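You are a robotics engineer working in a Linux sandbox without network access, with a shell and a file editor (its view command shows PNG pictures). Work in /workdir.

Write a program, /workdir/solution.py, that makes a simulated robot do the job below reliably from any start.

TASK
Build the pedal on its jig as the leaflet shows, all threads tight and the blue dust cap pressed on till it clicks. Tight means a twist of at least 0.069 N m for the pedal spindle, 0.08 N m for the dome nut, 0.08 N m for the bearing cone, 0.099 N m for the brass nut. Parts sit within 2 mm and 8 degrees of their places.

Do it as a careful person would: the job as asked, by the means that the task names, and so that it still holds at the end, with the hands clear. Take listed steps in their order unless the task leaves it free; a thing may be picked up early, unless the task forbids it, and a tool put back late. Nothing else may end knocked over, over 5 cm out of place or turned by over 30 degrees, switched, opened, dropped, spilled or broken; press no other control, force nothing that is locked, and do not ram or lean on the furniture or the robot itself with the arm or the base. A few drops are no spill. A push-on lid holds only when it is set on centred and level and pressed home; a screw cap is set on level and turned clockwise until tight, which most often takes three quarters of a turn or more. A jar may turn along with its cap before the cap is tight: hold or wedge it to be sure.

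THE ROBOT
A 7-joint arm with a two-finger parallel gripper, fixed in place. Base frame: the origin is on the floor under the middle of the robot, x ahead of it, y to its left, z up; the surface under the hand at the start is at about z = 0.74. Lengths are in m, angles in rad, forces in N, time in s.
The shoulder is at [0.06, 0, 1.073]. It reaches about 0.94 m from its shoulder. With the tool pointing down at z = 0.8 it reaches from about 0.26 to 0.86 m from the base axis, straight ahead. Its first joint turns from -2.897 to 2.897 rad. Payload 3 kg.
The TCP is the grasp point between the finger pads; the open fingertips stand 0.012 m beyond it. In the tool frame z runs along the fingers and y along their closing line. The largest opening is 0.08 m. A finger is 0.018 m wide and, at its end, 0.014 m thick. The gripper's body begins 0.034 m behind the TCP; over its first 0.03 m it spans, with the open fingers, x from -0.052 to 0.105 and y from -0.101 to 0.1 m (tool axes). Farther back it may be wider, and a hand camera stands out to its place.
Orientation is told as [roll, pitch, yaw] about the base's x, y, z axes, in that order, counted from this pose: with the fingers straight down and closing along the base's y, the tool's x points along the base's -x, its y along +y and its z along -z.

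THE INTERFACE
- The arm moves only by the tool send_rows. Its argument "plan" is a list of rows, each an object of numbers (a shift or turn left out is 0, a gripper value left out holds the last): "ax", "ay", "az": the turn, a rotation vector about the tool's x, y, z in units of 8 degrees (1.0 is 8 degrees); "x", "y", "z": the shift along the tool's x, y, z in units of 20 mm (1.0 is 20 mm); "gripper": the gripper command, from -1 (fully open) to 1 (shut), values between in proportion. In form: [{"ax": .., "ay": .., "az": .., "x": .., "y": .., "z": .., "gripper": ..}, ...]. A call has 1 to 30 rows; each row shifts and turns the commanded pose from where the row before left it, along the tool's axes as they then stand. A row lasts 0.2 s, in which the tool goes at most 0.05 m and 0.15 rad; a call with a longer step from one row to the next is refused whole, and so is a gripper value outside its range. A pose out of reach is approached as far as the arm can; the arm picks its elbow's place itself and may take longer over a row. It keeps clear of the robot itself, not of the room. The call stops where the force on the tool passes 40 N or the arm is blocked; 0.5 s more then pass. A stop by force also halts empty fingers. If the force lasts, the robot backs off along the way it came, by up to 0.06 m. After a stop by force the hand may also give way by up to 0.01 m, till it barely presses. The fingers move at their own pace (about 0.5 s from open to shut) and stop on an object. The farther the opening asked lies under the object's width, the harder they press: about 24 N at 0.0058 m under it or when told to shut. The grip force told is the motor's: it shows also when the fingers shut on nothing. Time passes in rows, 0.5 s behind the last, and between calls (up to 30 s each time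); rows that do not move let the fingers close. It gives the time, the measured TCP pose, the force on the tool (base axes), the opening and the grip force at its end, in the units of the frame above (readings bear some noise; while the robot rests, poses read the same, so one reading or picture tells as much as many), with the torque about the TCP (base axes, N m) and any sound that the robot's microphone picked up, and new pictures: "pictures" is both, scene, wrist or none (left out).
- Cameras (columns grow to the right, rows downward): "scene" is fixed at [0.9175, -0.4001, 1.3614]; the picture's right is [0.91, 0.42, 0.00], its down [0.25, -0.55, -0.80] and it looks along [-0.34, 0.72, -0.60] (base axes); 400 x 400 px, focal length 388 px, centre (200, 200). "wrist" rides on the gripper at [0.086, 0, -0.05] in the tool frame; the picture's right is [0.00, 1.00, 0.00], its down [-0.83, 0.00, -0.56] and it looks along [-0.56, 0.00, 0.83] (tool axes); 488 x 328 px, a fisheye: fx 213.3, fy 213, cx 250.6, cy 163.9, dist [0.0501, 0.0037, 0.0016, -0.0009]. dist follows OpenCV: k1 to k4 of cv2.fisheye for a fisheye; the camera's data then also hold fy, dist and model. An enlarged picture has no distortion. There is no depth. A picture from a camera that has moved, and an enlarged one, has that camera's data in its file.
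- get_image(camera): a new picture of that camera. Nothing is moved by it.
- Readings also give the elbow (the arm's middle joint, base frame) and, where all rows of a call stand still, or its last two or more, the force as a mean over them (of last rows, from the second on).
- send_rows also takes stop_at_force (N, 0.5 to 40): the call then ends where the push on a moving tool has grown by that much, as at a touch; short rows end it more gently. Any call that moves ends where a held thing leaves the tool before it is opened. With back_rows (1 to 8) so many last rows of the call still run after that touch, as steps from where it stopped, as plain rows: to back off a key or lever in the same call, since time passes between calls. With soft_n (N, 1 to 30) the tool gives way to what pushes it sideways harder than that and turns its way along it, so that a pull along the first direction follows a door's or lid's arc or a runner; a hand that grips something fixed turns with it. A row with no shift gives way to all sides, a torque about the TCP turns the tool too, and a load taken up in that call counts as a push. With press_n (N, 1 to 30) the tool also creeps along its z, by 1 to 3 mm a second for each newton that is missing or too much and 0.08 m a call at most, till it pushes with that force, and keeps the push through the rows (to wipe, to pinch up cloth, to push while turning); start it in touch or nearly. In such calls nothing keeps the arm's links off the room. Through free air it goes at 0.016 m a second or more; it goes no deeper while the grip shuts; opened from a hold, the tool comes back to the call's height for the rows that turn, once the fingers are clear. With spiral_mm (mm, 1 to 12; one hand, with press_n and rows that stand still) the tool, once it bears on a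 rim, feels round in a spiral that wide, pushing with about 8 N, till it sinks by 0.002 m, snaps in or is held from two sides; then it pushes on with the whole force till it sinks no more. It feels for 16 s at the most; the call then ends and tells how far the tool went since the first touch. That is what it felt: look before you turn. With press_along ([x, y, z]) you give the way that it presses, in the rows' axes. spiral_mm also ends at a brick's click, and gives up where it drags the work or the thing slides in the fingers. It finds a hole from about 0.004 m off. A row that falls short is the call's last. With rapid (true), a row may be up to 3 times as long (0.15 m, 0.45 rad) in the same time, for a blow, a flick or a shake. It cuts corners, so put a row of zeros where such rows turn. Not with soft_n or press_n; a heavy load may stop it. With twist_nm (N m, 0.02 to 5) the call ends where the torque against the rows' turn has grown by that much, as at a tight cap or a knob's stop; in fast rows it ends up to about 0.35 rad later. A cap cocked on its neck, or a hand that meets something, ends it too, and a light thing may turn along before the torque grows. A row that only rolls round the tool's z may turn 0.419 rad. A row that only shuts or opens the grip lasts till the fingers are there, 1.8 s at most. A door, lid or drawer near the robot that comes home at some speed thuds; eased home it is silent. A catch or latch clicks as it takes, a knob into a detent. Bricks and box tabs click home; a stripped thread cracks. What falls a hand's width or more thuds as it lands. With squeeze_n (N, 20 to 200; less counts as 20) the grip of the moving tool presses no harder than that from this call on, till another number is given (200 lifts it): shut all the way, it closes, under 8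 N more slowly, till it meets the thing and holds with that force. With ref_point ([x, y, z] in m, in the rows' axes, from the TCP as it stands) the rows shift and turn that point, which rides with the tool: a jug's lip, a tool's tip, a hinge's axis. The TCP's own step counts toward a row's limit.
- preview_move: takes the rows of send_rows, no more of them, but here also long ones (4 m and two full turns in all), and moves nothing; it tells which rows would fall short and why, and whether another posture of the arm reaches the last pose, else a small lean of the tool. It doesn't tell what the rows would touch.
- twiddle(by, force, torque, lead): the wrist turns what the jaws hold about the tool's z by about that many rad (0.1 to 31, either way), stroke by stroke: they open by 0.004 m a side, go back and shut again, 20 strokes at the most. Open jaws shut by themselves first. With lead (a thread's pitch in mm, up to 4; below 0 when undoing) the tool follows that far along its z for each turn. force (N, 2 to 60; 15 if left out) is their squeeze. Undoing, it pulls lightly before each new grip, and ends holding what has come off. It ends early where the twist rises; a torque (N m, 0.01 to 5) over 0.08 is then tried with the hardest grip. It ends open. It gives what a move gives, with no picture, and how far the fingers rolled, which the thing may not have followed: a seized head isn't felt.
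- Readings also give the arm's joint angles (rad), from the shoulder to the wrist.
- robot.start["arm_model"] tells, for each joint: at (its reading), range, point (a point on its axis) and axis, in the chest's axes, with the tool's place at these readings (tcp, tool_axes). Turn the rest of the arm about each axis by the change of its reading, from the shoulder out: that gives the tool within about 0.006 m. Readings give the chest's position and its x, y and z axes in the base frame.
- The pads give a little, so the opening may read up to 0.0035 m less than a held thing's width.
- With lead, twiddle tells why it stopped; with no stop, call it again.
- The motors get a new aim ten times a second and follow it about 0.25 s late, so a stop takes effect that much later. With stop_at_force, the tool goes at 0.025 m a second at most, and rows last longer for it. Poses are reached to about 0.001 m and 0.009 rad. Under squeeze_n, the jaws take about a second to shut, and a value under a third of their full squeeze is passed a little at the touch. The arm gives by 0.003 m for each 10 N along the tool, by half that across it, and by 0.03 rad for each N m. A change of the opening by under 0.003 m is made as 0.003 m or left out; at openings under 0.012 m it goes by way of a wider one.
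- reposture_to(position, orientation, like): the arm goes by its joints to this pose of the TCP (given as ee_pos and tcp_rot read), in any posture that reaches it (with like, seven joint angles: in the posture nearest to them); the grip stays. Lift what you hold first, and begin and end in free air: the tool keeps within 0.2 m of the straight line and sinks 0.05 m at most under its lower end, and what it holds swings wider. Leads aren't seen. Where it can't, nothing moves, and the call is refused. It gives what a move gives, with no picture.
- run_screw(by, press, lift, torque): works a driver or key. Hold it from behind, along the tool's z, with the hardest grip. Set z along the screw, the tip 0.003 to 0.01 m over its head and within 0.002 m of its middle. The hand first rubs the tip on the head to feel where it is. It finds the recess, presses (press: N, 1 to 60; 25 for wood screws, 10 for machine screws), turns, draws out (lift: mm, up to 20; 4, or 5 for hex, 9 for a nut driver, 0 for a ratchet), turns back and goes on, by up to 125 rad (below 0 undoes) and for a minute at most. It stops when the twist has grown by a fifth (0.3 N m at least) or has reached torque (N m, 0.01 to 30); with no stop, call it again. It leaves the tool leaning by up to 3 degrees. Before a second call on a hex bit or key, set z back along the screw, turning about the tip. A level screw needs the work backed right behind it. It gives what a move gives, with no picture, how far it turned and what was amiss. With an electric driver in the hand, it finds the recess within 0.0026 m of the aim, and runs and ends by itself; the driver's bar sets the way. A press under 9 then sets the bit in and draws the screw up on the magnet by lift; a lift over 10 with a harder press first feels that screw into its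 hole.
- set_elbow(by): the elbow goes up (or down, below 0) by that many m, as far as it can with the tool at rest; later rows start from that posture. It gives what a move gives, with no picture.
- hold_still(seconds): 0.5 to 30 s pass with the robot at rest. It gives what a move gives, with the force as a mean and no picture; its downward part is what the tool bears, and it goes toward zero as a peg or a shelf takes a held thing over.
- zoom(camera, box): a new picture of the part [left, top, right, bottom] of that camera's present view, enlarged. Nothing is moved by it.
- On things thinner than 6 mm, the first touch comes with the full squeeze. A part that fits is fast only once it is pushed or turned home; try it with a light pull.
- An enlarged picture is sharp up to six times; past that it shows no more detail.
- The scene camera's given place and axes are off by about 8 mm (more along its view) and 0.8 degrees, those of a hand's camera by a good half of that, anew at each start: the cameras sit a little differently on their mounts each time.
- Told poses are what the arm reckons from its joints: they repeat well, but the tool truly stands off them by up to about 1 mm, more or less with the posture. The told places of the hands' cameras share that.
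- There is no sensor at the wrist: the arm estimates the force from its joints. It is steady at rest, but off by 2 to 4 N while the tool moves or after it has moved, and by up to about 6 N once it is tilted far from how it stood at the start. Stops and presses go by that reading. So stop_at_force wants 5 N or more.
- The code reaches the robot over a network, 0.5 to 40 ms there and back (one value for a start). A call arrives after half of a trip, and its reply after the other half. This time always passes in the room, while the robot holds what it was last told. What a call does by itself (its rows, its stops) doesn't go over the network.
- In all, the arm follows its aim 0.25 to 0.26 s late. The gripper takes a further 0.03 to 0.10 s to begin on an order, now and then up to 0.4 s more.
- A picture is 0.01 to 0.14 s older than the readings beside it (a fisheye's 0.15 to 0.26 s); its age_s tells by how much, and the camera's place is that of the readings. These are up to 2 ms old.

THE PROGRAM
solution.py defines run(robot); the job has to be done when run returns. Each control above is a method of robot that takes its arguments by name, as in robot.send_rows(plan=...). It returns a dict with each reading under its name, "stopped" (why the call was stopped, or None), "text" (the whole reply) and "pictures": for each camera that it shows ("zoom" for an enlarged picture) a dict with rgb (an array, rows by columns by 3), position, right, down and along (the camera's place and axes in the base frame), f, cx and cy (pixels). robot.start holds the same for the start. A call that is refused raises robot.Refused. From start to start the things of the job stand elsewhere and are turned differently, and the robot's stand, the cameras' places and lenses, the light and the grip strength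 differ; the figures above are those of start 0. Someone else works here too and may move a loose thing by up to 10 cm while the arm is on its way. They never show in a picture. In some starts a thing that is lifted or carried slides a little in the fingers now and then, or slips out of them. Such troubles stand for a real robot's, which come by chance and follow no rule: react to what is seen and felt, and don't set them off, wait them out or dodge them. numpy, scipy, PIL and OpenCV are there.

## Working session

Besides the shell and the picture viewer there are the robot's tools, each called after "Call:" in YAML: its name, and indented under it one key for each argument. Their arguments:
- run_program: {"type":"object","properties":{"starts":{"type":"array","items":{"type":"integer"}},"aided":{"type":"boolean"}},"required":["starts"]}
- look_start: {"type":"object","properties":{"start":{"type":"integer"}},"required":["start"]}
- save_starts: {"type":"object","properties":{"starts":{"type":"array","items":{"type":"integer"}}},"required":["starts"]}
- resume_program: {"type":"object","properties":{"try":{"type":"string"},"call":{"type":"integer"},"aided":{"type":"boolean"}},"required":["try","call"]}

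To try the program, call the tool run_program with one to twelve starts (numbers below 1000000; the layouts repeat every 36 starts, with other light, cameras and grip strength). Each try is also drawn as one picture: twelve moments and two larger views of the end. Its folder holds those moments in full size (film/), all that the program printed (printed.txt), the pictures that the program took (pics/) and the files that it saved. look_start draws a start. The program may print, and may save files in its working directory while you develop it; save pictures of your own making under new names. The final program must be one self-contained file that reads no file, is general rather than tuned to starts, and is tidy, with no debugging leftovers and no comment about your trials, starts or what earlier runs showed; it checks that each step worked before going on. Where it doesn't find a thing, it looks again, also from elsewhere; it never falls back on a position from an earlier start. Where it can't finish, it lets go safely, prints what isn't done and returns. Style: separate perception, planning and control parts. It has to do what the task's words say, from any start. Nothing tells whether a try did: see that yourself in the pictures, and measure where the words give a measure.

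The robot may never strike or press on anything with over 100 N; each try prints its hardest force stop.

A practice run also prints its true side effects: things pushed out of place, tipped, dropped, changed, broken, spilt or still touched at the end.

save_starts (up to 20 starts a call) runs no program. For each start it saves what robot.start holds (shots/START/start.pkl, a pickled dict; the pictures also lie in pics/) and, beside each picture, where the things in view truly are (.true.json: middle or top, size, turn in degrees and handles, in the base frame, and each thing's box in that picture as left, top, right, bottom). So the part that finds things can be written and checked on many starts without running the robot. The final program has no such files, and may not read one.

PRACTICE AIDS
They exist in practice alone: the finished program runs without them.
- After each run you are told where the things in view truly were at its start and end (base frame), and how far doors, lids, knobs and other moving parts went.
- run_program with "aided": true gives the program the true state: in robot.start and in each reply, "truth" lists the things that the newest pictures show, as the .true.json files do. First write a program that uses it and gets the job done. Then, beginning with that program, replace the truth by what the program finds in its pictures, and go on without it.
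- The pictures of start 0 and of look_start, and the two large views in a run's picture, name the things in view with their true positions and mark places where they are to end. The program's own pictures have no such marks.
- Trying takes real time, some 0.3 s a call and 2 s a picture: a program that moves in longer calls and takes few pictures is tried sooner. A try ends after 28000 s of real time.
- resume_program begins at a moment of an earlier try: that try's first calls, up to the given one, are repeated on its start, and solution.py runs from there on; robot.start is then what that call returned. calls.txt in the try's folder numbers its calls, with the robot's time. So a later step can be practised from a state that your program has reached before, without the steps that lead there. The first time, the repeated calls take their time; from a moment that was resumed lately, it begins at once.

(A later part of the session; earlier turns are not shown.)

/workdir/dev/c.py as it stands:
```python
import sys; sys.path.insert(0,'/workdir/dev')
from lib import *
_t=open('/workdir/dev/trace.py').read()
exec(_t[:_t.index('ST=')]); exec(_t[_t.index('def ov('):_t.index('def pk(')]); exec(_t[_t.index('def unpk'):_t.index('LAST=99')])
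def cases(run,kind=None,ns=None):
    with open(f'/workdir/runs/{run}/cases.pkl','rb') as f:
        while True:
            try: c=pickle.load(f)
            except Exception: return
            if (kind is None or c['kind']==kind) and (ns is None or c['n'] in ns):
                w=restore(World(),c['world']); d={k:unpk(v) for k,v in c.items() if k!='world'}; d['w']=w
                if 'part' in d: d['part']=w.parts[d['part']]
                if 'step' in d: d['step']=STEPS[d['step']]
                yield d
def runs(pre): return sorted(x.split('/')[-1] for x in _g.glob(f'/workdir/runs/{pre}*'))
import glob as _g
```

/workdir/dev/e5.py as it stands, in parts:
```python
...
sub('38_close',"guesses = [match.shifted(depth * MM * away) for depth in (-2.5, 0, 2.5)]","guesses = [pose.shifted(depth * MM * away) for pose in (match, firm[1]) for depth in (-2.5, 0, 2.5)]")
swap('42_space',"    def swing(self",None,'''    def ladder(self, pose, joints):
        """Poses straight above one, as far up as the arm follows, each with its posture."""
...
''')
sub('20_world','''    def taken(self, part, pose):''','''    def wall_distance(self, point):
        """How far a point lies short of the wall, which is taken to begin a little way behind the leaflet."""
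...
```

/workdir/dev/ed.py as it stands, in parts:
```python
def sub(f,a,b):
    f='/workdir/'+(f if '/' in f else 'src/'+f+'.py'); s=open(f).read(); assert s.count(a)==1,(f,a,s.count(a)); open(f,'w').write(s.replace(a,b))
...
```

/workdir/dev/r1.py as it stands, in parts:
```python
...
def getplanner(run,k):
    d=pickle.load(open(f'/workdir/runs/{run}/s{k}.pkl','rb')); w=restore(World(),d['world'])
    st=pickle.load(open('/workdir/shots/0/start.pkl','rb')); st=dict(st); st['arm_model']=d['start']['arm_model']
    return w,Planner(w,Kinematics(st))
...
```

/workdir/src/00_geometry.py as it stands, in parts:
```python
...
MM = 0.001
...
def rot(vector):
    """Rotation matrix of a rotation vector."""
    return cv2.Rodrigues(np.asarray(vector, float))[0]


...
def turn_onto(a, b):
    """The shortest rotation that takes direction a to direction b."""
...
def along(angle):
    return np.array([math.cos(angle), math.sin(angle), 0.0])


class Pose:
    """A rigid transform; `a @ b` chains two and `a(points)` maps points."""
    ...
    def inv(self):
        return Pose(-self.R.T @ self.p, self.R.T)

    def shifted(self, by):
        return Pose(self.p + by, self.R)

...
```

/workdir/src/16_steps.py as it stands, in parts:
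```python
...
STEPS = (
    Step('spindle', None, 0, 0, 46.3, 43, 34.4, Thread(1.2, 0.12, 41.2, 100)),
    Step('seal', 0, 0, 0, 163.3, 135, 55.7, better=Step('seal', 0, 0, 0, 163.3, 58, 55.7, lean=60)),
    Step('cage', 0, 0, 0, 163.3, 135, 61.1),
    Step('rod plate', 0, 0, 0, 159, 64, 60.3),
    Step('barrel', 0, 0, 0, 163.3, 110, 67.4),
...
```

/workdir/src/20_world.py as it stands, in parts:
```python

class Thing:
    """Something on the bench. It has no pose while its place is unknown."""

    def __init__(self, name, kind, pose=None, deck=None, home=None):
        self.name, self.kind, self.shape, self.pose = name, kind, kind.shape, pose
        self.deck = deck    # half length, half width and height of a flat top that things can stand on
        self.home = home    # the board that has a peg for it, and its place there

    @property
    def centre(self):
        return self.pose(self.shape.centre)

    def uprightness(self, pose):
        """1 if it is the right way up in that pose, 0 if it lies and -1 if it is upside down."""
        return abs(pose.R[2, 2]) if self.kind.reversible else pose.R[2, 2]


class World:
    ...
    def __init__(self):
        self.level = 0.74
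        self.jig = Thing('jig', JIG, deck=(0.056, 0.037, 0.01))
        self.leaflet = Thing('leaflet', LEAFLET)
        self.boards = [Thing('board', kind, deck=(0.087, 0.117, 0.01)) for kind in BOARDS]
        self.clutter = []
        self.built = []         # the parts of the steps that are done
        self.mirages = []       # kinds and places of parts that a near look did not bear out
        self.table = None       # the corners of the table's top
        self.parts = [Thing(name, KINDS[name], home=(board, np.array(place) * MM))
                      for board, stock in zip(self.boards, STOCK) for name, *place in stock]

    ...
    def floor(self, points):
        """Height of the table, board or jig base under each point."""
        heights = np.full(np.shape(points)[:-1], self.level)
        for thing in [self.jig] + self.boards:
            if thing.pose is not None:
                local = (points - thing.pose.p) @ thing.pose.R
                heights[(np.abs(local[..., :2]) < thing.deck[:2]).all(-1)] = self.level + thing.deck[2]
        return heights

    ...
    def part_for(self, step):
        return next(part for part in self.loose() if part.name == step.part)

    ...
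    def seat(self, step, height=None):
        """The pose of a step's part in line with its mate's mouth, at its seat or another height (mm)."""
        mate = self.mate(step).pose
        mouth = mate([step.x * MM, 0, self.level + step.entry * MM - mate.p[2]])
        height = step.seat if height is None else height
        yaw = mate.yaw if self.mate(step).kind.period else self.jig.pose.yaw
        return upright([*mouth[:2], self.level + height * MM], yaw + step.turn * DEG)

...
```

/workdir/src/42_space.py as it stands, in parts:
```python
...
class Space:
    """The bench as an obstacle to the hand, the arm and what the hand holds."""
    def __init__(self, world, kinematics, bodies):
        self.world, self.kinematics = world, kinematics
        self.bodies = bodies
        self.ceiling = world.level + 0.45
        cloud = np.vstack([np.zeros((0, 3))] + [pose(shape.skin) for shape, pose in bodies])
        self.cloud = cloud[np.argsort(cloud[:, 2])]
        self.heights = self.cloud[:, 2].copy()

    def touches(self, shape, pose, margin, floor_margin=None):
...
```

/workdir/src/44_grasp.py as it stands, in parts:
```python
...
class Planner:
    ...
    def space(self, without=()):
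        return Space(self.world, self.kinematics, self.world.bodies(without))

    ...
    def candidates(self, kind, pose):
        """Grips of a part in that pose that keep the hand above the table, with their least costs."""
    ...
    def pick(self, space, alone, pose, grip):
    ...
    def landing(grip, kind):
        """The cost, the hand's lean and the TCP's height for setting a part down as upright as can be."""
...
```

```bash
cd /workdir; for s in 252 268 264; do echo "=== $s"; awk '/INDUCED/{n=NR} {l[NR]=$0} END{for(i=n;i<=NR;i++) print l[i]}' runs/040_start$s/log.txt | cut -c1-170 | head -34; done
```

```text
=== 252
 953 565 INDUCED DROP (-107.9 -33.6 192.3 y-3.5 t179.7)
 953 565 TROUBLE the cup plate slipped out of the jaws o0.0 F33.0
 954 566 == STEP 9 cup plate real 1449 cpu 211
 960 572  line #78 cup plate s0.26 (-1.4 0.3 137.0 y-0.6 t0.0) exp 137.0 1.8s
 965 575  line #79 cup plate s0.26 (0.6 1.2 137.0 y0.8 t0.0) exp 137.0 2.2s
 978 598 survey #80 2.1s cup plate (-179.8 -26.0 11.6 y-15.0 t179.5); cap (74.3 54.3 -1.7 y44.9 t1.5); dome nut (-34.4 87.8 -1.6 y45.2 t1.1); dome nut (325.2 -10.4 0.3 y6
 988 601  look #81 cup plate s0.75 FREE (-180.9 -25.7 12.4 y-15.0 t179.8) moved 1.3 0.7s
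 993 604  look #82 cup plate s0.83 flat (-180.7 -25.8 12.5 y-14.9 t180.0) moved 1.2 1.5s
 993 604  plan fitting cup plate NONE 0.0s
 993 604  plan fitting cup plate NONE 0.0s
 993 604  plan fitting cup plate NONE 0.0s
 997 607  look #83 cup plate s0.83 flat (-180.7 -25.8 10.0 y165.1 t0.1) moved 3.3 0.6s
 997 607  plan transfer cup plate NONE 0.6s
 997 607  plan fitting cup plate NONE 0.1s
1000 610  look #84 cup plate s0.83 flat (-180.6 -25.8 10.0 y165.2 t0.1) moved 0.1 0.7s
1000 610  plan fitting cup plate NONE 0.1s
1000 610  plan fitting cup plate NONE 0.0s
1000 610  plan fitting cup plate NONE 0.0s
1003 613  look #85 cup plate s0.82 flat (-180.6 -25.9 10.0 y165.2 t0.1) moved 0.0 0.6s
1003 613  plan transfer cup plate NONE 0.1s
1003 613  plan fitting cup plate NONE 0.1s
1005 616  look #86 cup plate s0.83 flat (-180.5 -25.9 10.0 y165.2 t0.1) moved 0.1 0.6s
1005 616  plan fitting cup plate NONE 0.1s
1005 616  plan fitting cup plate NONE 0.1s
1005 616  plan fitting cup plate NONE 0.1s
1008 619  look #87 cup plate s0.83 flat (-180.6 -25.9 10.0 y165.2 t0.1) moved 0.1 0.6s
1008 619  plan transfer cup plate NONE 0.1s
1008 619  plan fitting cup plate NONE 0.1s
1011 622  look #88 cup plate s0.82 flat (-180.6 -25.9 10.0 y165.2 t0.1) moved 0.0 0.6s
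1011 622  plan fitting cup plate NONE 0.1s
1011 622  plan fitting cup plate NONE 0.0s
1011 622  plan fitting cup plate NONE 0.1s
1013 625  look #89 cup plate s0.82 flat (-180.6 -26.0 10.0 y165.2 t0.1) moved 0.1 0.7s
1013 625  plan transfer cup plate NONE 0.1s
=== 268
1004 606 INDUCED DROP (-138.3 -100.1 144.2 y-5.4 t178.5)
1004 606 TROUBLE the cup plate slipped out of the jaws o0.0 F22.9
1005 607 == STEP 9 cup plate real 1391 cpu 192
1012 613  line #80 cup plate s0.29 (-1.7 0.3 137.0 y1.0 t0.0) exp 137.0 1.3s
1020 616  line #81 cup plate s0.22 (-1.0 -0.1 137.0 y0.2 t0.0) exp 137.0 2.0s
1033 639 survey #82 1.9s cup plate (-187.9 -103.0 13.0 y31.3 t179.7); cap (-33.3 -175.4 -0.9 y45.0 t1.2); dome nut (-100.1 81.3 -0.8 y133.8 t2.6); dome nut (83.6 -183.8 0
1043 642  look #83 cup plate s0.79 FREE (-187.1 -103.5 12.1 y31.3 t179.8) moved 1.2 0.5s
1049 645  look #84 cup plate s0.79 flat (-187.3 -103.4 9.7 y-148.7 t0.1) moved 2.6 1.6s
1049 645  plan fitting cup plate NONE 0.1s
1049 645  plan fitting cup plate NONE 0.1s
1053 648  look #85 cup plate s0.82 flat (-187.5 -103.3 9.9 y-148.7 t0.1) moved 0.3 0.4s
1053 648  plan transfer cup plate NONE 0.1s
1053 648  plan fitting cup plate NONE 0.1s
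1056 651  look #86 cup plate s0.83 flat (-187.5 -103.3 9.9 y-148.7 t0.1) moved 0.0 0.5s
1056 651  plan fitting cup plate NONE 0.1s
1056 651  plan fitting cup plate NONE 0.0s
1058 654  look #87 cup plate s0.83 flat (-187.6 -103.3 9.9 y-148.7 t0.1) moved 0.0 0.5s
1058 654  plan transfer cup plate NONE 0.1s
1058 654  plan fitting cup plate NONE 0.1s
1061 657  look #88 cup plate s0.83 flat (-187.5 -103.3 10.0 y-148.7 t0.1) moved 0.0 0.5s
1061 657  plan fitting cup plate NONE 0.1s
1061 657  plan fitting cup plate NONE 0.0s
1063 660  look #89 cup plate s0.83 flat (-187.6 -103.3 9.9 y-148.7 t0.1) moved 0.0 0.6s
1063 660  plan transfer cup plate NONE 0.1s
1063 660  plan fitting cup plate NONE 0.1s
1066 663  look #90 cup plate s0.83 flat (-187.6 -103.3 10.0 y-148.7 t0.1) moved 0.0 0.5s
1066 663  plan fitting cup plate NONE 0.1s
1066 663  plan fitting cup plate NONE 0.0s
1068 666  look #91 cup plate s0.83 flat (-187.6 -103.3 9.9 y-148.7 t0.1) moved 0.0 0.5s
1068 666  plan transfer cup plate NONE 0.1s
1068 666  plan fitting cup plate NONE 0.1s
1068 666 TROUBLE there is no way to take the cup plate o79.7 F0.0
1070 667 == STEP 9 cup plate real 1476 cpu 211
1072 670  look #92 cup plate s0.83 flat (-187.5 -103.3 9.9 y-148.7 t0.1) moved 0.0 0.6s
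=== 264
1373 763 INDUCED DROP (1.0 -0.3 192.3 y-0.0 t179.7)
1373 763 TROUBLE the cup plate slipped out of the jaws o0.0 F21.7
1374 764 == STEP 9 cup plate real 1982 cpu 341
1380 770  line #97 cup plate s0.24 (-1.2 0.2 137.0 y-0.3 t0.0) exp 137.0 2.1s
1386 773  line #98 cup plate s0.24 (-1.2 0.3 137.0 y-0.3 t0.0) exp 137.0 2.4s
1399 796 survey #99 1.7s cup plate (-111.7 -40.8 15.5 y-7.5 t175.3); cap (58.5 98.6 -1.8 y45.0 t2.2); dome nut (-21.3 -140.5 -1.2 y93.2 t4.0); dome nut (-41.8 -96.8 -1.1 
1411 799  look #100 cup plate s0.91 flat (-110.8 -41.2 15.8 y-7.5 t179.7) moved 1.1 0.5s
1411 799  plan fitting cup plate NONE 0.0s
1411 799  plan fitting cup plate NONE 0.0s
1411 799  plan fitting cup plate NONE 0.0s
1411 799  plan fitting cup plate NONE 0.0s
1414 802  look #101 cup plate s0.89 flat (-111.0 -41.4 15.9 y-7.5 t179.7) moved 0.3 0.7s
1414 802  plan transfer cup plate c38.3 w34 pad[ 0 10] pick f172 l0 o40 > f83 l0 z6 o44 1.4s
1422 805  conf #102 s0.91 alone 0.90/250 flat (-111.0 -41.3 15.8 y-7.5 t179.8) d [ 0.   0.1 -0. ]
1426 809  align 4 [ 0.1 -0.   0.2] 0.4deg
1431 813  took o33.1/34.0 F28 off [-0.7  0.   0.8]
1437 816  hold #103 s0.86 d [ 0.09 -0.01  0.1 ] [-0.1 -0.  -0.2] o33.1
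1442 820  align 4 [ 0.  -0.4  0.7] 0.4deg
1444 821  release (40.2 -139.8 5.8 y-96.3 t179.7)
1451 826  look #104 cup plate s0.90 flat (39.9 -140.0 5.8 y-96.3 t179.8) moved 0.4 0.5s
1451 826  plan transfer cup plate c36.4 w34 pad[5 9] pick f83 l0 o44 > f113 l0 z6 o44 1.1s
1455 829  look #105 cup plate s0.90 flat (39.9 -140.0 5.8 y-96.3 t179.8) moved 0.0 0.6s
1455 829  plan fitting cup plate NONE 0.0s
1455 829  plan fitting cup plate NONE 0.0s
1455 829  plan fitting cup plate NONE 0.0s
1455 829  plan fitting cup plate NONE 0.0s
1458 832  look #106 cup plate s0.90 flat (39.9 -140.0 5.8 y-96.3 t179.8) moved 0.0 0.4s
1458 832  plan transfer cup plate c36.4 w34 pad[5 9] pick f83 l0 o44 > f113 l0 z6 o44 1.3s
1465 835  conf #107 s0.91 alone 0.87/250 flat (40.0 -140.0 5.6 y-96.3 t179.8) d [ 0.1 -0.  -0.2]
1469 839  align 4 [-0.1  0.1  1.4] 0.5deg
1474 843  took o33.1/34.0 F28 off [ 0.2  0.  -0.2]
1477 846  hold #108 s0.83 d [-0.13 -0.01 -0.07] [ 0.1 -0.5  0. ] o33.1
1479 848  align 2 [ 0.1 -0.1 -0.6] 0.6deg
1482 849  release (40.1 -140.4 6.6 y-65.7 t179.8)
```

```bash
cd /workdir; for s in 254 271 269 270; do echo "=== $s"; awk '/INDUCED/{n=NR} {l[NR]=$0} END{for(i=n;i<=NR;i++) print l[i]}' runs/040_start$s/log.txt | grep -v twiddle | cut -c1-150 | head -$([ $s = 270 ] && echo 60 || echo 14); done
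```

```text
=== 254
1750 1026 INDUCED DROP (162.2 -79.0 237.9 y-147.2 t179.8)
1750 1026 TROUBLE the cone slipped out of the jaws o0.0 F17.5
1751 1027 == STEP 13 cone real 2459 cpu 308
1758 1033  line #134 cone s0.46 (0.1 -0.0 143.3 y10.7 t0.2) exp 142.6 1.6s
1772 1038  align 2 [ 0.2 -0.1 -0.1] 0.2deg
1940 1068 TROUBLE the cone does not get tight o21.4 F0.1
1941 1069 == STEP 13 cone real 2852 cpu 311
1948 1074  align 2 [-0.1 -0.3  0.1] 0.3deg
2116 1104 TROUBLE the cone does not get tight o21.4 F0.0
2117 1105 == STEP 13 cone real 3196 cpu 312
2124 1110  align 2 [-0.3  0.2  0.4] 0.2deg
2300 1140 TROUBLE the cone does not get tight o21.4 F0.1
2301 1141 == STEP 13 cone real 3573 cpu 312
2308 1146  align 2 [ 0.2  0.1 -0.3] 0.2deg
=== 271
1342 778 INDUCED DROP (76.1 -36.0 207.7 y-21.6 t179.9)
1342 778 TROUBLE the cone slipped out of the jaws o0.0 F17.5
1343 779 == STEP 13 cone real 2030 cpu 246
1350 785  line #109 cone s0.50 (0.1 -0.1 141.8 y39.4 t0.1) exp 142.6 1.3s
1355 788  align 2 [-0.1  0.2  0. ] 0.5deg
1507 818 TROUBLE the cone does not get tight o21.3 F0.0
1508 819 == STEP 13 cone real 2375 cpu 248
1516 824  align 2 [-0.2 -0.4 -0.1] 0.2deg
1669 854 TROUBLE the cone does not get tight o21.3 F0.1
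1670 855 == STEP 13 cone real 2723 cpu 249
1678 860  align 2 [-0.1 -0.1  0.3] 0.3deg
1829 890 TROUBLE the cone does not get tight o21.3 F0.1
1830 891 == STEP 13 cone real 3062 cpu 249
1838 896  align 2 [ 0.2  0.2 -0.5] 0.2deg
=== 269
 154  97 INDUCED DROP (-60.3 3.7 203.8 y33.8 t179.8)
 154  97 TROUBLE the spindle slipped out of the jaws o0.0 F23.3
 155  98 == STEP 0 spindle real 406 cpu 69
 162 104  line #8 spindle s0.09 (-0.1 -0.0 37.0 y0.1 t0.1) exp 34.4 0.7s
 167 107  line #9 spindle s0.08 (-0.1 0.2 36.5 y-0.1 t0.2) exp 34.4 1.0s
 180 130 survey #10 13.7s spindle (-97.6 18.5 15.9 y-22.9 t90.9); rod plate (40.5 -99.9 0.5 y102.4 t0.1); cap (38.2 79.3 -0.6 y45.1 t1.5); block (245.
 203 133  look #11 spindle s0.45 FREE (-94.4 21.8 10.4 y154.0 t88.4) moved 3.9 0.8s
 210 136  look #12 spindle s0.59 FREE (-96.4 18.4 15.7 y-20.0 t90.1) moved 1.3 1.4s
 210 136  plan fitting spindle NONE 0.0s
 210 136  plan fitting spindle NONE 0.0s
 210 136  plan fitting spindle NONE 0.0s
 210 136  plan fitting spindle NONE 0.0s
 214 139  look #13 spindle s0.56 FREE (-97.2 18.9 14.9 y-14.0 t90.0) moved 1.2 0.5s
 220 142  look #14 spindle s0.59 FREE (-96.2 18.5 15.7 y-20.3 t90.1) moved 0.2 1.5s
=== 270
 500 291 INDUCED DROP (0.1 -1.2 251.0 y-0.3 t179.7)
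 500 291 TROUBLE the barrel slipped out of the jaws o0.0 F16.4
 501 292 == STEP 4 barrel real 624 cpu 64
 508 298  line #31 barrel s0.26 (4.0 -2.0 76.7 y-0.0 t0.1) exp 67.4 0.9s
 514 301  line #32 barrel s0.22 (-0.7 1.0 67.4 y0.0 t0.0) exp 67.4 1.2s
 528 324 survey #33 2.1s barrel (-109.3 -43.1 8.2 y-68.3 t91.2); cap (142.6 -189.3 -0.9 y90.0 t1.2); block (268.2 -158.6 -1.2 y-168.2 t0.3); block (-4
 538 327  look #34 barrel s0.89 flat (-82.0 -108.9 8.6 y124.6 t90.1) moved 1.6 0.3s
 538 327  plan fitting barrel NONE 0.0s
 538 327  plan fitting barrel NONE 0.0s
 538 327  plan fitting barrel NONE 0.0s
 540 330  look #35 barrel s0.89 flat (-82.0 -108.8 8.5 y124.3 t90.2) moved 0.1 0.3s
 540 330  plan transfer barrel c17.7 w17 pad[0 8] pick f112 l-10 o27 > f158 l-10 z9 o27 6.5s
 556 336  conf #36 s0.90 alone 0.86/199 flat (-108.4 -43.9 8.3 y-157.8 t89.8) d [ 0.1 -0.  -0. ]
 560 340  align 4 [ 0.4  0.2 -1.2] 0.2deg
 565 344  took o16.5/17.0 F22 off [0.3 0.  0.4]
 571 347  hold #37 s0.83 d [0.25 0.02 0.27] [ 0.   1.9 -0.2] o16.5
 576 352  align 5 [-0.3 -0.4 -1.8] 0.3deg
 578 353  release (-352.1 132.3 8.1 y-111.1 t89.6)
 583 358  look #38 barrel s0.85 flat (-352.7 132.4 8.3 y-111.2 t89.9) moved 0.7 0.3s
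 583 358  plan transfer barrel c6.4 w17 pad[-4  9] pick f-21 l-45 o27 > f98 l45 z0 o27 0.4s
 592 361  conf #39 s0.80 alone 0.66/161 flat (-352.6 132.6 8.1 y68.8 t89.9) d [ 0.2 -0.  -0.3]
 594 363  align 2 [-0.6 -0.1 -1. ] 0.3deg
 599 367  took o16.5/17.0 F22 off [-0.2  0.   0.6]
 607 372  hold #40 s0.74 d [-0.08  0.05 -0.07] [-0.3 -0.7  0.3] o16.5
 609 374  align 2 [0.1 0.2 0.3] 0.3deg
 612 375  release (-320.4 120.6 -0.1 y-171.5 t0.2)
 617 380  look #41 barrel s0.77 flat (-320.6 120.1 -0.0 y90.0 t0.1) moved 0.6 0.2s
 620 383  look #42 barrel s0.79 flat (-320.3 120.2 -0.0 y90.0 t0.1) moved 0.4 0.2s
 620 383  plan fitting barrel c0.8 w17 pad[0 4] pick f149 l0 o27 > f-180 l0 z70 o27 0.7s
 624 386  conf #43 s0.71 alone 0.68/199 flat (-320.2 119.9 0.4 y-120.1 t0.2) d [-0.4 -0.1  0.4]
 626 388  align 2 [-0.1  0.4  0.1] 0.3deg
 632 392   * send_rows z92.2 F [0.4, -0.8, -2.9] o0.0 stopped in row 4: the held thing left the tool; the commanded pose is now the measured one
 632 392 TROUBLE the barrel slipped out of the jaws o0.0 F16.7
 633 393 == STEP 4 barrel real 779 cpu 86
 641 399  line #44 barrel s0.25 (3.9 -1.5 76.4 y-0.0 t0.1) exp 67.4 0.9s
 647 402  line #45 barrel s0.22 (-0.5 1.1 67.4 y-0.0 t0.0) exp 67.4 1.6s
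 661 425 survey #46 2.7s barrel (-321.9 119.3 0.9 y90.0 t0.4); cap (142.2 -189.4 -0.4 y90.0 t0.3); block (268.1 -158.7 -0.4 y-168.4 t0.4); block (-42.
 672 428  look #47 barrel s0.78 flat (-321.7 119.3 -0.0 y90.0 t0.1) moved 1.1 0.3s
 672 428  plan fitting barrel c0.8 w17 pad[0 4] pick f150 l0 o27 > f-180 l0 z70 o27 1.0s
 677 431  conf #48 s0.81 alone 0.73/199 flat (-321.7 119.3 0.1 y-120.0 t0.2) d [ 0.  -0.1  0.1]
 679 433  align 2 [-0.3 -0.2 -0.2] 0.2deg
 684 437  took o16.3/17.0 F22 off [-0.4  0.   0.3]
 689 441  hold #49 s0.88 d [ 0.02  0.01 -0.07] [ 0.4  0.1 -0. ] o16.3
 689 441  seat #50 s0.93 (0.1 -0.0 163.3 y-0.0 t0.0) was (-0.0 -0.2 163.3 y0.0 t0.0)
 692 443  align 2 [-0.3 -0.4  0.4] 0.3deg
 701 445  release (0.8 -0.4 70.2 y-90.2 t0.3)
 712 453  line #51 barrel s0.75 (0.4 -0.6 69.8 y-0.0 t0.8) exp 67.4 0.8s
 716 456  line #52 barrel s0.79 (0.2 -0.6 69.7 y0.0 t0.9) exp 67.4 1.7s
 716 456 TROUBLE the barrel is not in its seat o80.0 F0.0
 719 457 == STEP 4 barrel real 898 cpu 104
 721 460  look #53 barrel s0.78 FREE (-0.0 -0.9 70.3 y0.1 t1.0) moved 0.9 0.3s
 725 463  look #54 barrel s0.77 FREE (0.2 -0.8 70.0 y0.0 t0.9) moved 0.4 0.7s
 725 463  plan fitting barrel c2.9 w17 pad[0 4] pick f135 l-1 o27 > f-180 l0 z70 o27 1.7s
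 730 466  conf #55 s0.78 alone 0.79/181 FREE (0.3 -0.8 69.8 y-135.0 t0.9) d [ 0.  -0.1 -0.2]
 734 470  align 4 [-0.1 -0.3  0.5] 0.2deg
 739 474  took o16.5/17.0 F22 off [ 0.1  0.  -0.1]
 743 478  hold #56 s0.89 d [0.3  0.   0.25] [ 0.4 -0.6  0. ] o16.5
 743 478  seat #57 s0.92 (-0.0 -0.2 163.3 y-0.0 t0.0) was (-0.0 -0.2 163.3 y0.0 t0.0)
 748 482  align 4 [-0.2 -0.4  0.1] 0.3deg
 757 484  release (0.8 -0.5 70.7 y-89.6 t0.1)
```

```bash
cd /workdir; cat dev/mont.py | head -20; R=runs/040_start; python3 dev/mont.py 4 380 ${R}252/o084* ${R}268/o085* ${R}254/o134* ${R}271/o109* ${R}269/o013* ${R}270/o053* ${R}270/o031* $(ls ${R}262/o*look_washer* | tail -1) $(ls ${R}253/o*look_refl* | tail -1) $(ls ${R}267/o*look_refl* | tail -1) ${R}270/o051*; for s in 262 253 267; do echo "=== $s"; awk '/INDUCED/{n=NR} {l[NR]=$0} END{for(i=n;i<=NR;i++) print l[i]}' runs/040_start$s/log.txt | grep -v twiddle | cut -c1-150 | head -12; done
```

```text
import sys,glob
from PIL import Image, ImageDraw
def mont(files,out='/workdir/m.png',cols=4,size=488):
    n=len(files); cols=min(cols,n); rows=(n+cols-1)//cols
    ims=[Image.open(f).convert('RGB') if isinstance(f,str) else Image.fromarray(f) for f in files]
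    h=max(int(size*i.height/i.width) for i in ims)
    W=Image.new('RGB',(cols*size,rows*h))
    for i,(im,f) in enumerate(zip(ims,files)):
        im=im.resize((size,int(size*im.height/im.width)),Image.LANCZOS)
        ImageDraw.Draw(im).text((3,3),f.split('/')[-1] if isinstance(f,str) else str(i),fill=(255,255,0))
        W.paste(im,((i%cols)*size,(i//cols)*h))
    W.save(out)
if __name__=='__main__':
    cols,size=int(sys.argv[1]),int(sys.argv[2]); mont(sys.argv[3:],cols=cols,size=size)
=== 262
1711 939 INDUCED DROP (95.0 -29.9 198.6 y-67.5 t179.7)
1711 939 TROUBLE the washer slipped out of the jaws o0.0 F33.0
1712 940 == STEP 14 washer real 2452 cpu 260
1717 946  line #130 washer s0.39 (2.0 6.9 172.6 y0.0 t18.8) exp 154.5 0.6s
1721 949  line #131 washer s0.30 (-0.5 0.6 154.5 y0.0 t0.0) exp 154.5 1.2s
1733 972 survey #132 1.1s washer (123.9 -39.6 9.3 y44.6 t2.4); cap (59.3 -179.9 -0.6 y99.8 t0.4)
1746 975  look #133 washer s0.75 flat (124.2 -39.7 10.0 y44.9 t0.1) moved 0.7 0.2s
1746 975  plan fitting washer NONE 0.3s
1749 978  look #134 washer s0.75 flat (124.2 -39.7 10.0 y44.9 t0.0) moved 0.0 0.2s
1749 978  plan transfer washer NONE 2.2s
1749 978  plan transfer washer NONE 0.5s
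1749 978  plan fitting washer NONE 0.3s
=== 253
 904 560 INDUCED DROP (44.5 -0.0 218.4 y0.8 t179.8)
 904 560 TROUBLE the reflector slipped out of the jaws o0.0 F1.2
 905 561 == STEP 7 reflector real 1191 cpu 148
 912 567  seat #0 s0.75 (43.1 1.3 137.0 y0.8 t0.0) was (45.0 1.0 137.0 y0.8 t0.0)
 912 567  line #73 reflector s0.33 (44.5 3.0 77.0 y10.4 t0.1) exp 77.0 0.7s
 923 571  seat #0 s0.73 (43.2 1.2 137.0 y0.8 t0.0) was (43.1 1.3 137.0 y0.8 t0.0)
 923 571  line #74 reflector s0.23 (43.7 1.5 77.0 y-1.6 t0.1) exp 77.0 0.7s
 946 594 survey #75 2.3s cap (197.7 -176.1 0.0 y45.0 t1.1); reflector (17.6 -8.9 12.4 y-75.0 t90.0); dome nut (-17.4 -144.6 -0.2 y44.1 t7.7); dome nut
 957 597  look #76 reflector s0.72 FREE (17.0 -8.2 10.7 y-27.5 t91.3) moved 2.7 0.3s
 961 600  look #77 reflector s0.78 flat (17.7 -8.9 11.6 y-95.1 t89.9) moved 0.8 0.7s
 961 600  plan fitting reflector NONE 0.0s
 961 600  plan fitting reflector NONE 0.0s
=== 267
 772 441 INDUCED DROP (42.9 -1.1 230.0 y-90.0 t179.7)
 772 441 TROUBLE the reflector slipped out of the jaws o0.0 F24.9
 773 442 == STEP 7 reflector real 1002 cpu 127
 779 448  seat #0 s0.60 (43.4 -0.9 137.0 y-1.2 t0.0) was (43.2 -0.6 137.0 y-0.2 t0.0)
 779 448  line #55 reflector s0.22 (43.4 -1.1 77.0 y-3.3 t0.6) exp 77.0 0.3s
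 791 451  seat #0 s0.62 (42.9 -0.8 137.0 y-1.2 t0.0) was (43.4 -0.9 137.0 y-1.2 t0.0)
 791 451  line #56 reflector s0.20 (45.5 -3.2 77.0 y-1.9 t1.7) exp 77.0 0.7s
 809 474 survey #57 2.7s cap (0.1 -181.0 -1.0 y162.3 t0.4); reflector (28.5 5.5 11.2 y-104.6 t90.1); dome nut (314.5 -114.4 -0.9 y75.0 t2.9); dome nut
 823 477  look #58 reflector s0.90 flat (28.4 5.4 11.7 y150.9 t89.5) moved 0.8 0.5s
 823 477  plan fitting reflector NONE 0.1s
 826 480  look #59 reflector s0.91 flat (28.2 5.3 11.6 y150.5 t89.3) moved 0.2 0.5s
 826 480  plan transfer reflector NONE 4.7s
```

View /workdir/m.png

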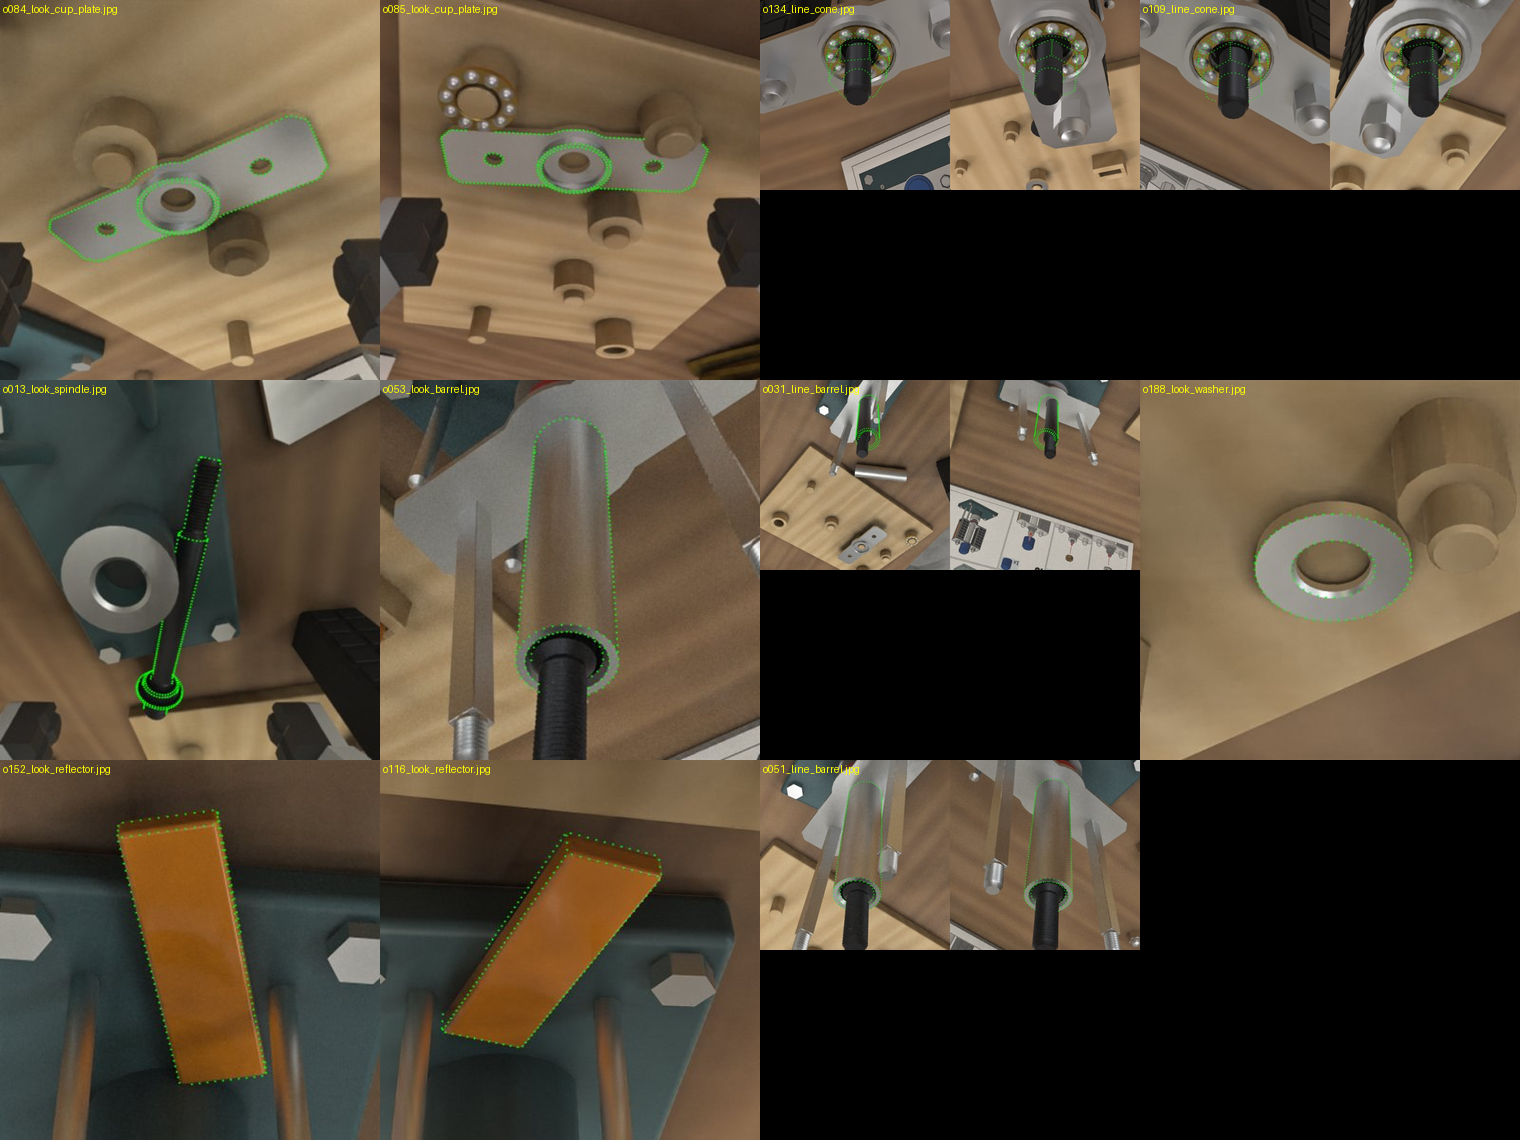

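```bash
cd /workdir/dev; cat > d2.py <<'E'
# Monte Carlo: parts dropped near their pegs / on the way; is there a first pick?
from r1 import *
RUNS=['039_start234','039_start216','039_start225','039_start219','039_start230','039_start227']
def sample(k,seed):
    rng=np.random.default_rng(seed*100+k); st=STEPS[k]
    w,pl=getplanner(RUNS[seed%len(RUNS)],k); part=w.part_for(st); home=part.centre; part.pose=None
    sp=pl.space(); kind=part.kind
    ups=[u for u in (Z,*kind.rests) if not (abs(u[2])==1 and part.shape.high[2]>.04)]
    while 1:
        up=ups[rng.integers(len(ups))]
        s=home+(w.seat(st).p-home)*max(0,rng.uniform(-.8,1))+rng.normal(0,.02,3); s[2]=w.level
        P=Pose(s,rot(rng.uniform(0,6.3)*Z)@turn_onto(up,Z)); P=P.shifted((s-P(part.shape.centre))*[1,1,0]); d=along(rng.uniform(0,6.3))
        for i in range(25):
            Q=P.shifted(d*i*MM); c=Q(part.shape.skin); Q=Q.shifted((w.floor(Q(part.shape.centre))-Q(part.shape.hull)[:,2].min())*Z)
            if not sp.touches(part.shape,Q.shifted(1.2*MM*Z),0,0): part.pose=Q; return w,pl,part,st
if __name__=='__main__':
  for k in map(int,sys.argv[2:]):
    bad=[]; t=time.time(); n=int(sys.argv[1])
    for seed in range(n):
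        w,pl,part,st=sample(k,seed); sp=pl.space([part]); alone=Space(w,pl.kinematics,[(part.shape,part.pose)])
        ok=any(pl.landing(g,part.kind)[0]<50 and pl.pick(sp,alone,p,g) for c,p,g in sorted(pl.candidates(part.kind,part.pose),key=rating))
        if not ok: c=w.jig.pose.inv()(part.centre)*1e3; bad.append('%d:(%d,%d)%s'%(seed,c[0],c[1],'N' if hasattr(pl,'nudge') and pl.nudge(part) else ''))
    print(k,st.part,'%d/%d'%(len(bad),n),' '.join(bad),'%.0fs'%(time.time()-t),flush=True)
E
(OMP_NUM_THREADS=1 timeout 560 python3 d2.py 30 0 1 2 3 4 6 7 8 > /tmp/a.txt &) ; OMP_NUM_THREADS=1 timeout 560 python3 d2.py 30 9 10 12 13 14 15 16 > /tmp/b.txt; sleep 10; cat /tmp/a.txt /tmp/b.txt
```

```text
0 spindle 9/30 2:(-222,11) 3:(-138,11) 6:(-221,31) 14:(-167,22) 16:(-186,63) 19:(-204,75) 26:(-193,63) 27:(-21,0) 28:(-179,77) 14s
1 seal 8/30 1:(-54,0) 2:(6,-51) 10:(-199,-69) 13:(-242,-127) 18:(-189,-115) 19:(-124,-58) 25:(-213,-72) 28:(-204,-54) 13s
2 cage 7/30 1:(-177,-64) 7:(-224,-105) 13:(-166,-69) 16:(-12,-23) 19:(-180,-69) 25:(-122,-49) 26:(-189,-149) 14s
3 rod plate 0/30  3s
4 barrel 3/30 1:(-76,0) 16:(-34,-12) 24:(-100,-4) 19s
6 block 0/30  7s
7 reflector 20/30 0:(131,52) 3:(148,-7) 4:(99,12) 5:(119,51) 6:(102,2) 8:(77,-10) 9:(55,-12) 11:(89,-8) 12:(92,7) 14:(122,24) 15:(138,24) 16:(134,6) 17:(133,32) 18:(104,-9) 19:(176,3) 20:(106,-11) 21:(98,31) 22:(133,12) 23:(68,-12) 29:(136,7) 16s
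8 reflector 16/30 1:(181,12) 2:(-6,-54) 3:(102,-9) 4:(112,-68) 5:(-23,-17) 9:(197,6) 12:(145,-24) 16:(86,11) 17:(150,-9) 21:(152,12) 22:(11,36) 23:(-20,17) 24:(185,-12) 25:(245,19) 27:(-29,-52) 29:(150,22) 8s
9 cup plate 21/30 0:(-232,-147) 1:(-39,-12) 3:(-146,-95) 4:(-245,-45) 5:(-205,-77) 7:(-162,-87) 9:(-176,-111) 10:(-205,-64) 11:(-182,-82) 12:(-185,-124) 13:(-161,-53) 15:(-190,-74) 16:(-229,-52) 17:(-151,-63) 18:(-38,-60) 19:(-119,-35) 21:(-169,-81) 23:(-127,-29) 26:(-190,-113) 27:(-220,-83) 29:(-165,-78) 6s
10 dome nut 4/30 2:(-62,-30) 3:(54,-7) 14:(-21,-5) 21:(30,-32) 8s
12 cage 13/30 1:(-112,-111) 2:(-169,-108) 7:(-136,-115) 13:(-132,-120) 15:(-7,-52) 19:(-82,-40) 20:(-158,-143) 22:(-87,-34) 25:(-136,-129) 26:(-173,-101) 27:(-30,-16) 28:(26,0) 29:(-62,-46) 10s
13 cone 9/30 0:(32,7) 5:(133,-43) 6:(24,-10) 10:(76,-56) 11:(139,-49) 13:(138,-60) 14:(25,-11) 16:(18,-19) 19:(111,-44) 7s
14 washer 28/30 0:(87,-40) 1:(214,-54) 2:(173,-59) 3:(3,-4) 4:(147,-55) 5:(93,-26) 6:(188,-51) 7:(175,-18) 8:(144,-101) 9:(29,-27) 10:(159,-66) 12:(21,21) 13:(169,-45) 14:(31,5) 15:(112,-33) 16:(218,-59) 17:(158,-54) 18:(127,0) 20:(46,12) 21:(65,-22) 22:(155,-65) 23:(165,-27) 24:(34,-28) 25:(212,-44) 26:(87,-44) 27:(6,-1) 28:(154,-71) 29:(-19,-16) 17s
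15 brass nut 10/30 2:(253,-76) 3:(22,-10) 8:(-9,20) 15:(37,-35) 16:(1,21) 20:(257,-84) 22:(26,-51) 23:(98,12) 24:(22,3) 25:(54,-17) 10s
16 cap 3/30 1:(53,1) 7:(23,30) 22:(-2,-36) 47s
```

```bash
cd /workdir; sed -n 30,181p src/10_shape.py; grep -n "def jig_shape" -A14 src/12_models.py
```

```text
            self.line(a, b)
        return self

    def outline(self, polygon, z):
        return self.path([(*q, z) for q in [*polygon, polygon[0]]])

    def circle(self, r, z, at=(0, 0), span=(0, 360)):
        n = max(8, self._count(r * (span[1] - span[0]) * DEG))
        for t in (span[0] + (span[1] - span[0]) * (np.arange(n) + 0.5) / n) * DEG:
            c, s = math.cos(t), math.sin(t)
            self.edges.append((at[0] + r * c, at[1] + r * s, z, -s, c, 0))
        return self

    def solid(self, lower, z0, upper, z1):
        """A convex piece between two anticlockwise polygons."""
        a = np.array([(*q, z0) for q in lower], float)
        b = np.array([(*q, z1) for q in upper], float)
        normals = unit(np.cross(np.roll(a, -1, 0) - a + np.roll(b, -1, 0) - b, b - a))
        planes = [(*n, n @ q) for n, q in zip(normals, a)] + [(0, 0, -1, -z0), (0, 0, 1, z1)]
        self.pieces.append((np.vstack([a, b]), np.array(planes)))
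        return self

    def prism(self, polygon, z0, z1, lower=True, upper=True, sides=True):
        self.solid(polygon, z0, polygon, z1)
        for wanted, z in ((lower, z0), (upper, z1)):
            if wanted:
                self.outline(polygon, z)
        if sides:
            for q in polygon:
                self.line((*q, z0), (*q, z1))
        return self

    def lathe(self, profile, at=(0, 0), rims=None, bore=0):
        """A round solid from (radius, height) pairs; `rims` lists those that show as edges."""
        def sections(r):
            outer, inner = ngon(self.SIDES, r, at), ngon(self.SIDES, bore, at)
            return [[outer[i - 1], outer[i], inner[i], inner[i - 1]] for i in range(self.SIDES)] if bore else [outer]

        for (r0, z0), (r1, z1) in zip(profile, profile[1:]):
            if z1 > z0:
                for lower, upper in zip(sections(r0), sections(r1)):
                    self.solid(lower, z0, upper, z1)
                n = self._count(z1 - z0)
                self.limbs += [(*at, z0 + t * (z1 - z0), r0 + t * (r1 - r0), (r1 - r0) / (z1 - z0))
                               for t in (np.arange(n) + 0.5) / n]
        for i in range(len(profile)) if rims is None else rims:
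            self.circle(*profile[i], at)
        return self

    def done(self, halo=-0.06):
        """Ends the building. The solid hides what lies within `halo` of it."""
        self.edges = np.array(self.edges, float).reshape(-1, 6) * [MM, MM, MM, 1, 1, 1]
        self.limbs = np.array(self.limbs, float).reshape(-1, 5) * [MM, MM, MM, MM, 1]
        self.corners = [corners * MM for corners, _ in self.pieces]
        most = max(len(planes) for _, planes in self.pieces)
        self.planes = np.array([np.resize(planes, (most, 4)) for _, planes in self.pieces]) * [1, 1, 1, MM]
        points = np.vstack(self.corners + [self.edges[:, :3]])
        self.hull = points[ConvexHull(points).vertices]
        self.sample = self.hull[::1 + len(self.hull) // 24]
        self.low, self.high = points.min(0), points.max(0)
        self.centre = (self.low + self.high) / 2
        self.radius = np.linalg.norm(self.hull - self.centre, axis=1).max()
        self.halo = halo * MM
        return self

    def skin(self):
        """Points spread over the solid's surface."""
        gap = max(2.5 * MM, self.radius / 25)
        points = []
        for corners in self.corners:
            lower, upper = np.split(corners, 2)
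            rings = [lower + t * (upper - lower) for t in steps(np.abs(upper - lower).max(), gap)]
            middle = upper.mean(0)
            rings += [middle + t * (upper - middle) for t in steps(np.abs(upper - middle).max(), 1.6 * gap)]
            for ring in rings:
                points += [a + np.outer(steps(np.linalg.norm(b - a), gap)[1:], b - a)
                           for a, b in zip(ring, np.roll(ring, -1, 0))]
        points = np.vstack(points)
        return points[np.unique(np.round(points / (0.6 * gap)), axis=0, return_index=True)[1]]

    def core(self):
        """Points spread evenly through the solid."""
        points = np.random.default_rng(0).uniform(self.low, self.high, (1500, 3))
        return points[self.distance(points) < 0][:60]

    def squeezed(self, axis, share):
        """How it looks when it is pressed to a share of its size along an axis."""
        shape, scale = copy.copy(self), np.eye(3) + (share - 1) * np.outer(axis, axis)
        shape.edges = np.hstack([(self.edges[:, :3] - self.centre) @ scale + self.centre, self.edges[:, 3:]])
        shape.limbs = self.limbs * [1, 1, 1, share, 1]
        normals = self.planes[..., :3] @ np.linalg.inv(scale)
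        shape.planes = np.dstack([normals, self.planes[..., 3] + (normals - self.planes[..., :3]) @ self.centre])
        return shape

    def contour(self, eye):
        """Points and tangents of all edges and outlines, for an eye in the shape's frame."""
        points, tangents = [self.edges[:, :3]], [self.edges[:, 3:]]
        centre, r, slope = self.limbs[:, :3], self.limbs[:, 3], self.limbs[:, 4]
        to_eye = eye - centre
        cosine = (r + slope * to_eye[:, 2]) / np.maximum(np.hypot(to_eye[:, 0], to_eye[:, 1]), 1e-9)
        ok = np.abs(cosine) < 0.97
        for side in (1, -1):
            t = np.arctan2(to_eye[ok, 1], to_eye[ok, 0]) + side * np.arccos(cosine[ok])
            out = np.stack([np.cos(t), np.sin(t), 0 * t], 1)
            points.append(centre[ok] + r[ok, None] * out)
            tangents.append(unit(slope[ok, None] * out + Z))
        return np.vstack(points), np.vstack(tangents)

    def hides(self, points, eye):
        """Which of the points (shape's frame) the solid hides from the eye."""
        normals, offsets = self.planes[..., :3].reshape(-1, 3), self.planes[..., 3].ravel() + self.halo
        start = (points @ normals.T - offsets).reshape(len(points), *self.planes.shape[:2])
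        end = (normals @ eye - offsets).reshape(self.planes.shape[:2])
        with np.errstate(divide='ignore', invalid='ignore'):
            t = start / (start - end)
        enters = np.where(start > 0, np.where(end > 0, np.inf, t), 0).max(2)
        leaves = np.where((start <= 0) & (end > 0), t, 1).min(2)
        return (enters < leaves).any(1)

    def distance(self, points):
        """A lower bound of each point's distance to the solid; below 0 inside it."""
        heights = points @ self.planes[..., :3].reshape(-1, 3).T - self.planes[..., 3].ravel()
        return heights.reshape(len(points), *self.planes.shape[:2]).max(2).min(1)


def steps(length, gap):
    """Even shares from 0 to 1 of a length, at most `gap` apart."""
    return np.linspace(0, 1, 1 + max(1, math.ceil(length / gap - 1e-9)))


def ngon(n, r, at=(0, 0), start=0.0):
    angles = start * DEG + 2 * math.pi * np.arange(n) / n
    return [(at[0] + r * math.cos(t), at[1] + r * math.sin(t)) for t in angles]


def hexagon(flats, at=(0, 0), start=30.0):
    return ngon(6, flats / math.sqrt(3), at, start)


def rect(x0, x1, y0, y1, cut=0.0):
    if not cut:
        return [(x0, y0), (x1, y0), (x1, y1), (x0, y1)]
    return [(x0, y0 + cut), (x0 + cut, y0), (x1 - cut, y0), (x1, y0 + cut),
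            (x1, y1 - cut), (x1 - cut, y1), (x0 + cut, y1), (x0, y1 - cut)]


def box(w, d, at=(0, 0), cut=0.0):
    return rect(at[0] - w / 2, at[0] + w / 2, at[1] - d / 2, at[1] + d / 2, cut)


67:def jig_shape():
68-    shape = Shape(2.0).solid(box(112, 74), 0, box(112, 74), 10)
69-    shape.lathe([(16, 10), (16, 32.3), (16, 46.3)], rims=[1, 2])
70-    for x, y in itertools.product((-48.8, 48.8), (-28.9, 28.9)):
71-        shape.prism(hexagon(10.3, (x, y)), 10, 14.4, lower=False, sides=False)
72-    for y in (-17.1, 17.1):
73-        shape.lathe([(2.45, 10), (2.45, 69.5), (0.8, 71.5)], (36, y), rims=[])
74-    return shape.done()
75-
76-
77-def finger_shape(side):
78-    """One finger in the tool's frame, with the jaws shut."""
79-    def across(x, near, far):
80-        return rect(-x, x, *sorted((side * near, side * far)))
81-
```

```bash
cd /workdir/dev; python3 - <<'E'
from ed import *
sub('42_space','''        self.cloud = cloud[np.argsort''','''        cloud[np.abs(cloud[:, 2] - world.level - DECK) < MM, 2] -= 1.5 * MM    # the floor has a margin of its own
        self.cloud = cloud[np.argsort''')
sub('20_world','''
class Thing:''','''
DECK = 10 * MM      # the thickness of the boards and of the jig's base


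class Thing:''')
sub('20_world','half length, half width and height of a flat top','half the length and width of a flat top')
sub('20_world','(0.056, 0.037, 0.01)','(0.056, 0.037)')
sub('20_world','(0.087, 0.117, 0.01)','(0.087, 0.117)')
sub('20_world','< thing.deck[:2]).all(-1)] = self.level + thing.deck[2]','< thing.deck).all(-1)] = self.level + DECK')
E
head -8 ../src/20_world.py; tail -4 ../src/16_steps.py
(OMP_NUM_THREADS=1 timeout 560 python3 d2.py 30 0 1 2 4 7 8 > /tmp/a.txt &) ; OMP_NUM_THREADS=1 timeout 560 python3 d2.py 30 9 10 12 13 14 15  > /tmp/b.txt; sleep 10; cat /tmp/a.txt /tmp/b.txt
```

```text
DECK = 10 * MM      # the thickness of the boards and of the jig's base


class Thing:
    """Something on the bench. It has no pose while its place is unknown."""

    def __init__(self, name, kind, pose=None, deck=None, home=None):
    Step('brass nut', 0, 0, 0, 163.3, 163.8, 156.4, Thread(1.0, 0.16, 162.4, 14.5)),
    Step('cap', 0, 0, 0, 163.3, 147, 139.5, snaps=True),
)
SWEEP = 110 * DEG   # of one stroke on a thread, centred where the jaws close across the pedal
0 spindle 9/30 2:(-222,11) 3:(-138,11) 6:(-221,31) 14:(-167,22) 16:(-186,63) 19:(-204,75) 26:(-193,63) 27:(-21,0) 28:(-179,77) 13s
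1 seal 6/30 1:(-54,0) 2:(6,-51) 10:(-199,-69) 18:(-189,-115) 25:(-213,-72) 28:(-204,-54) 11s
2 cage 4/30 1:(-177,-64) 13:(-166,-69) 16:(-12,-23) 19:(-180,-69) 10s
4 barrel 3/30 1:(-76,0) 16:(-34,-12) 24:(-100,-4) 13s
9 cup plate 3/30 9:(-176,-111) 11:(-182,-82) 18:(-38,-60) 5s
10 dome nut 4/30 2:(-62,-30) 3:(54,-7) 14:(-21,-5) 21:(30,-32) 6s
12 cage 6/30 15:(-7,-52) 19:(-82,-40) 22:(-87,-34) 27:(-30,-16) 28:(26,0) 29:(-62,-46) 7s
13 cone 8/30 0:(32,7) 5:(133,-43) 6:(24,-10) 11:(139,-49) 13:(138,-60) 14:(25,-11) 16:(18,-19) 19:(111,-44) 6s
14 washer 12/30 0:(87,-40) 3:(3,-4) 5:(93,-26) 9:(29,-27) 12:(21,21) 14:(31,5) 20:(46,12) 21:(65,-22) 24:(34,-28) 26:(87,-44) 27:(6,-1) 29:(-19,-16) 11s
15 brass nut 10/30 2:(253,-76) 3:(22,-10) 8:(-9,20) 15:(37,-35) 16:(1,21) 20:(257,-84) 22:(26,-51) 23:(98,12) 24:(22,3) 25:(54,-17) 7s
```

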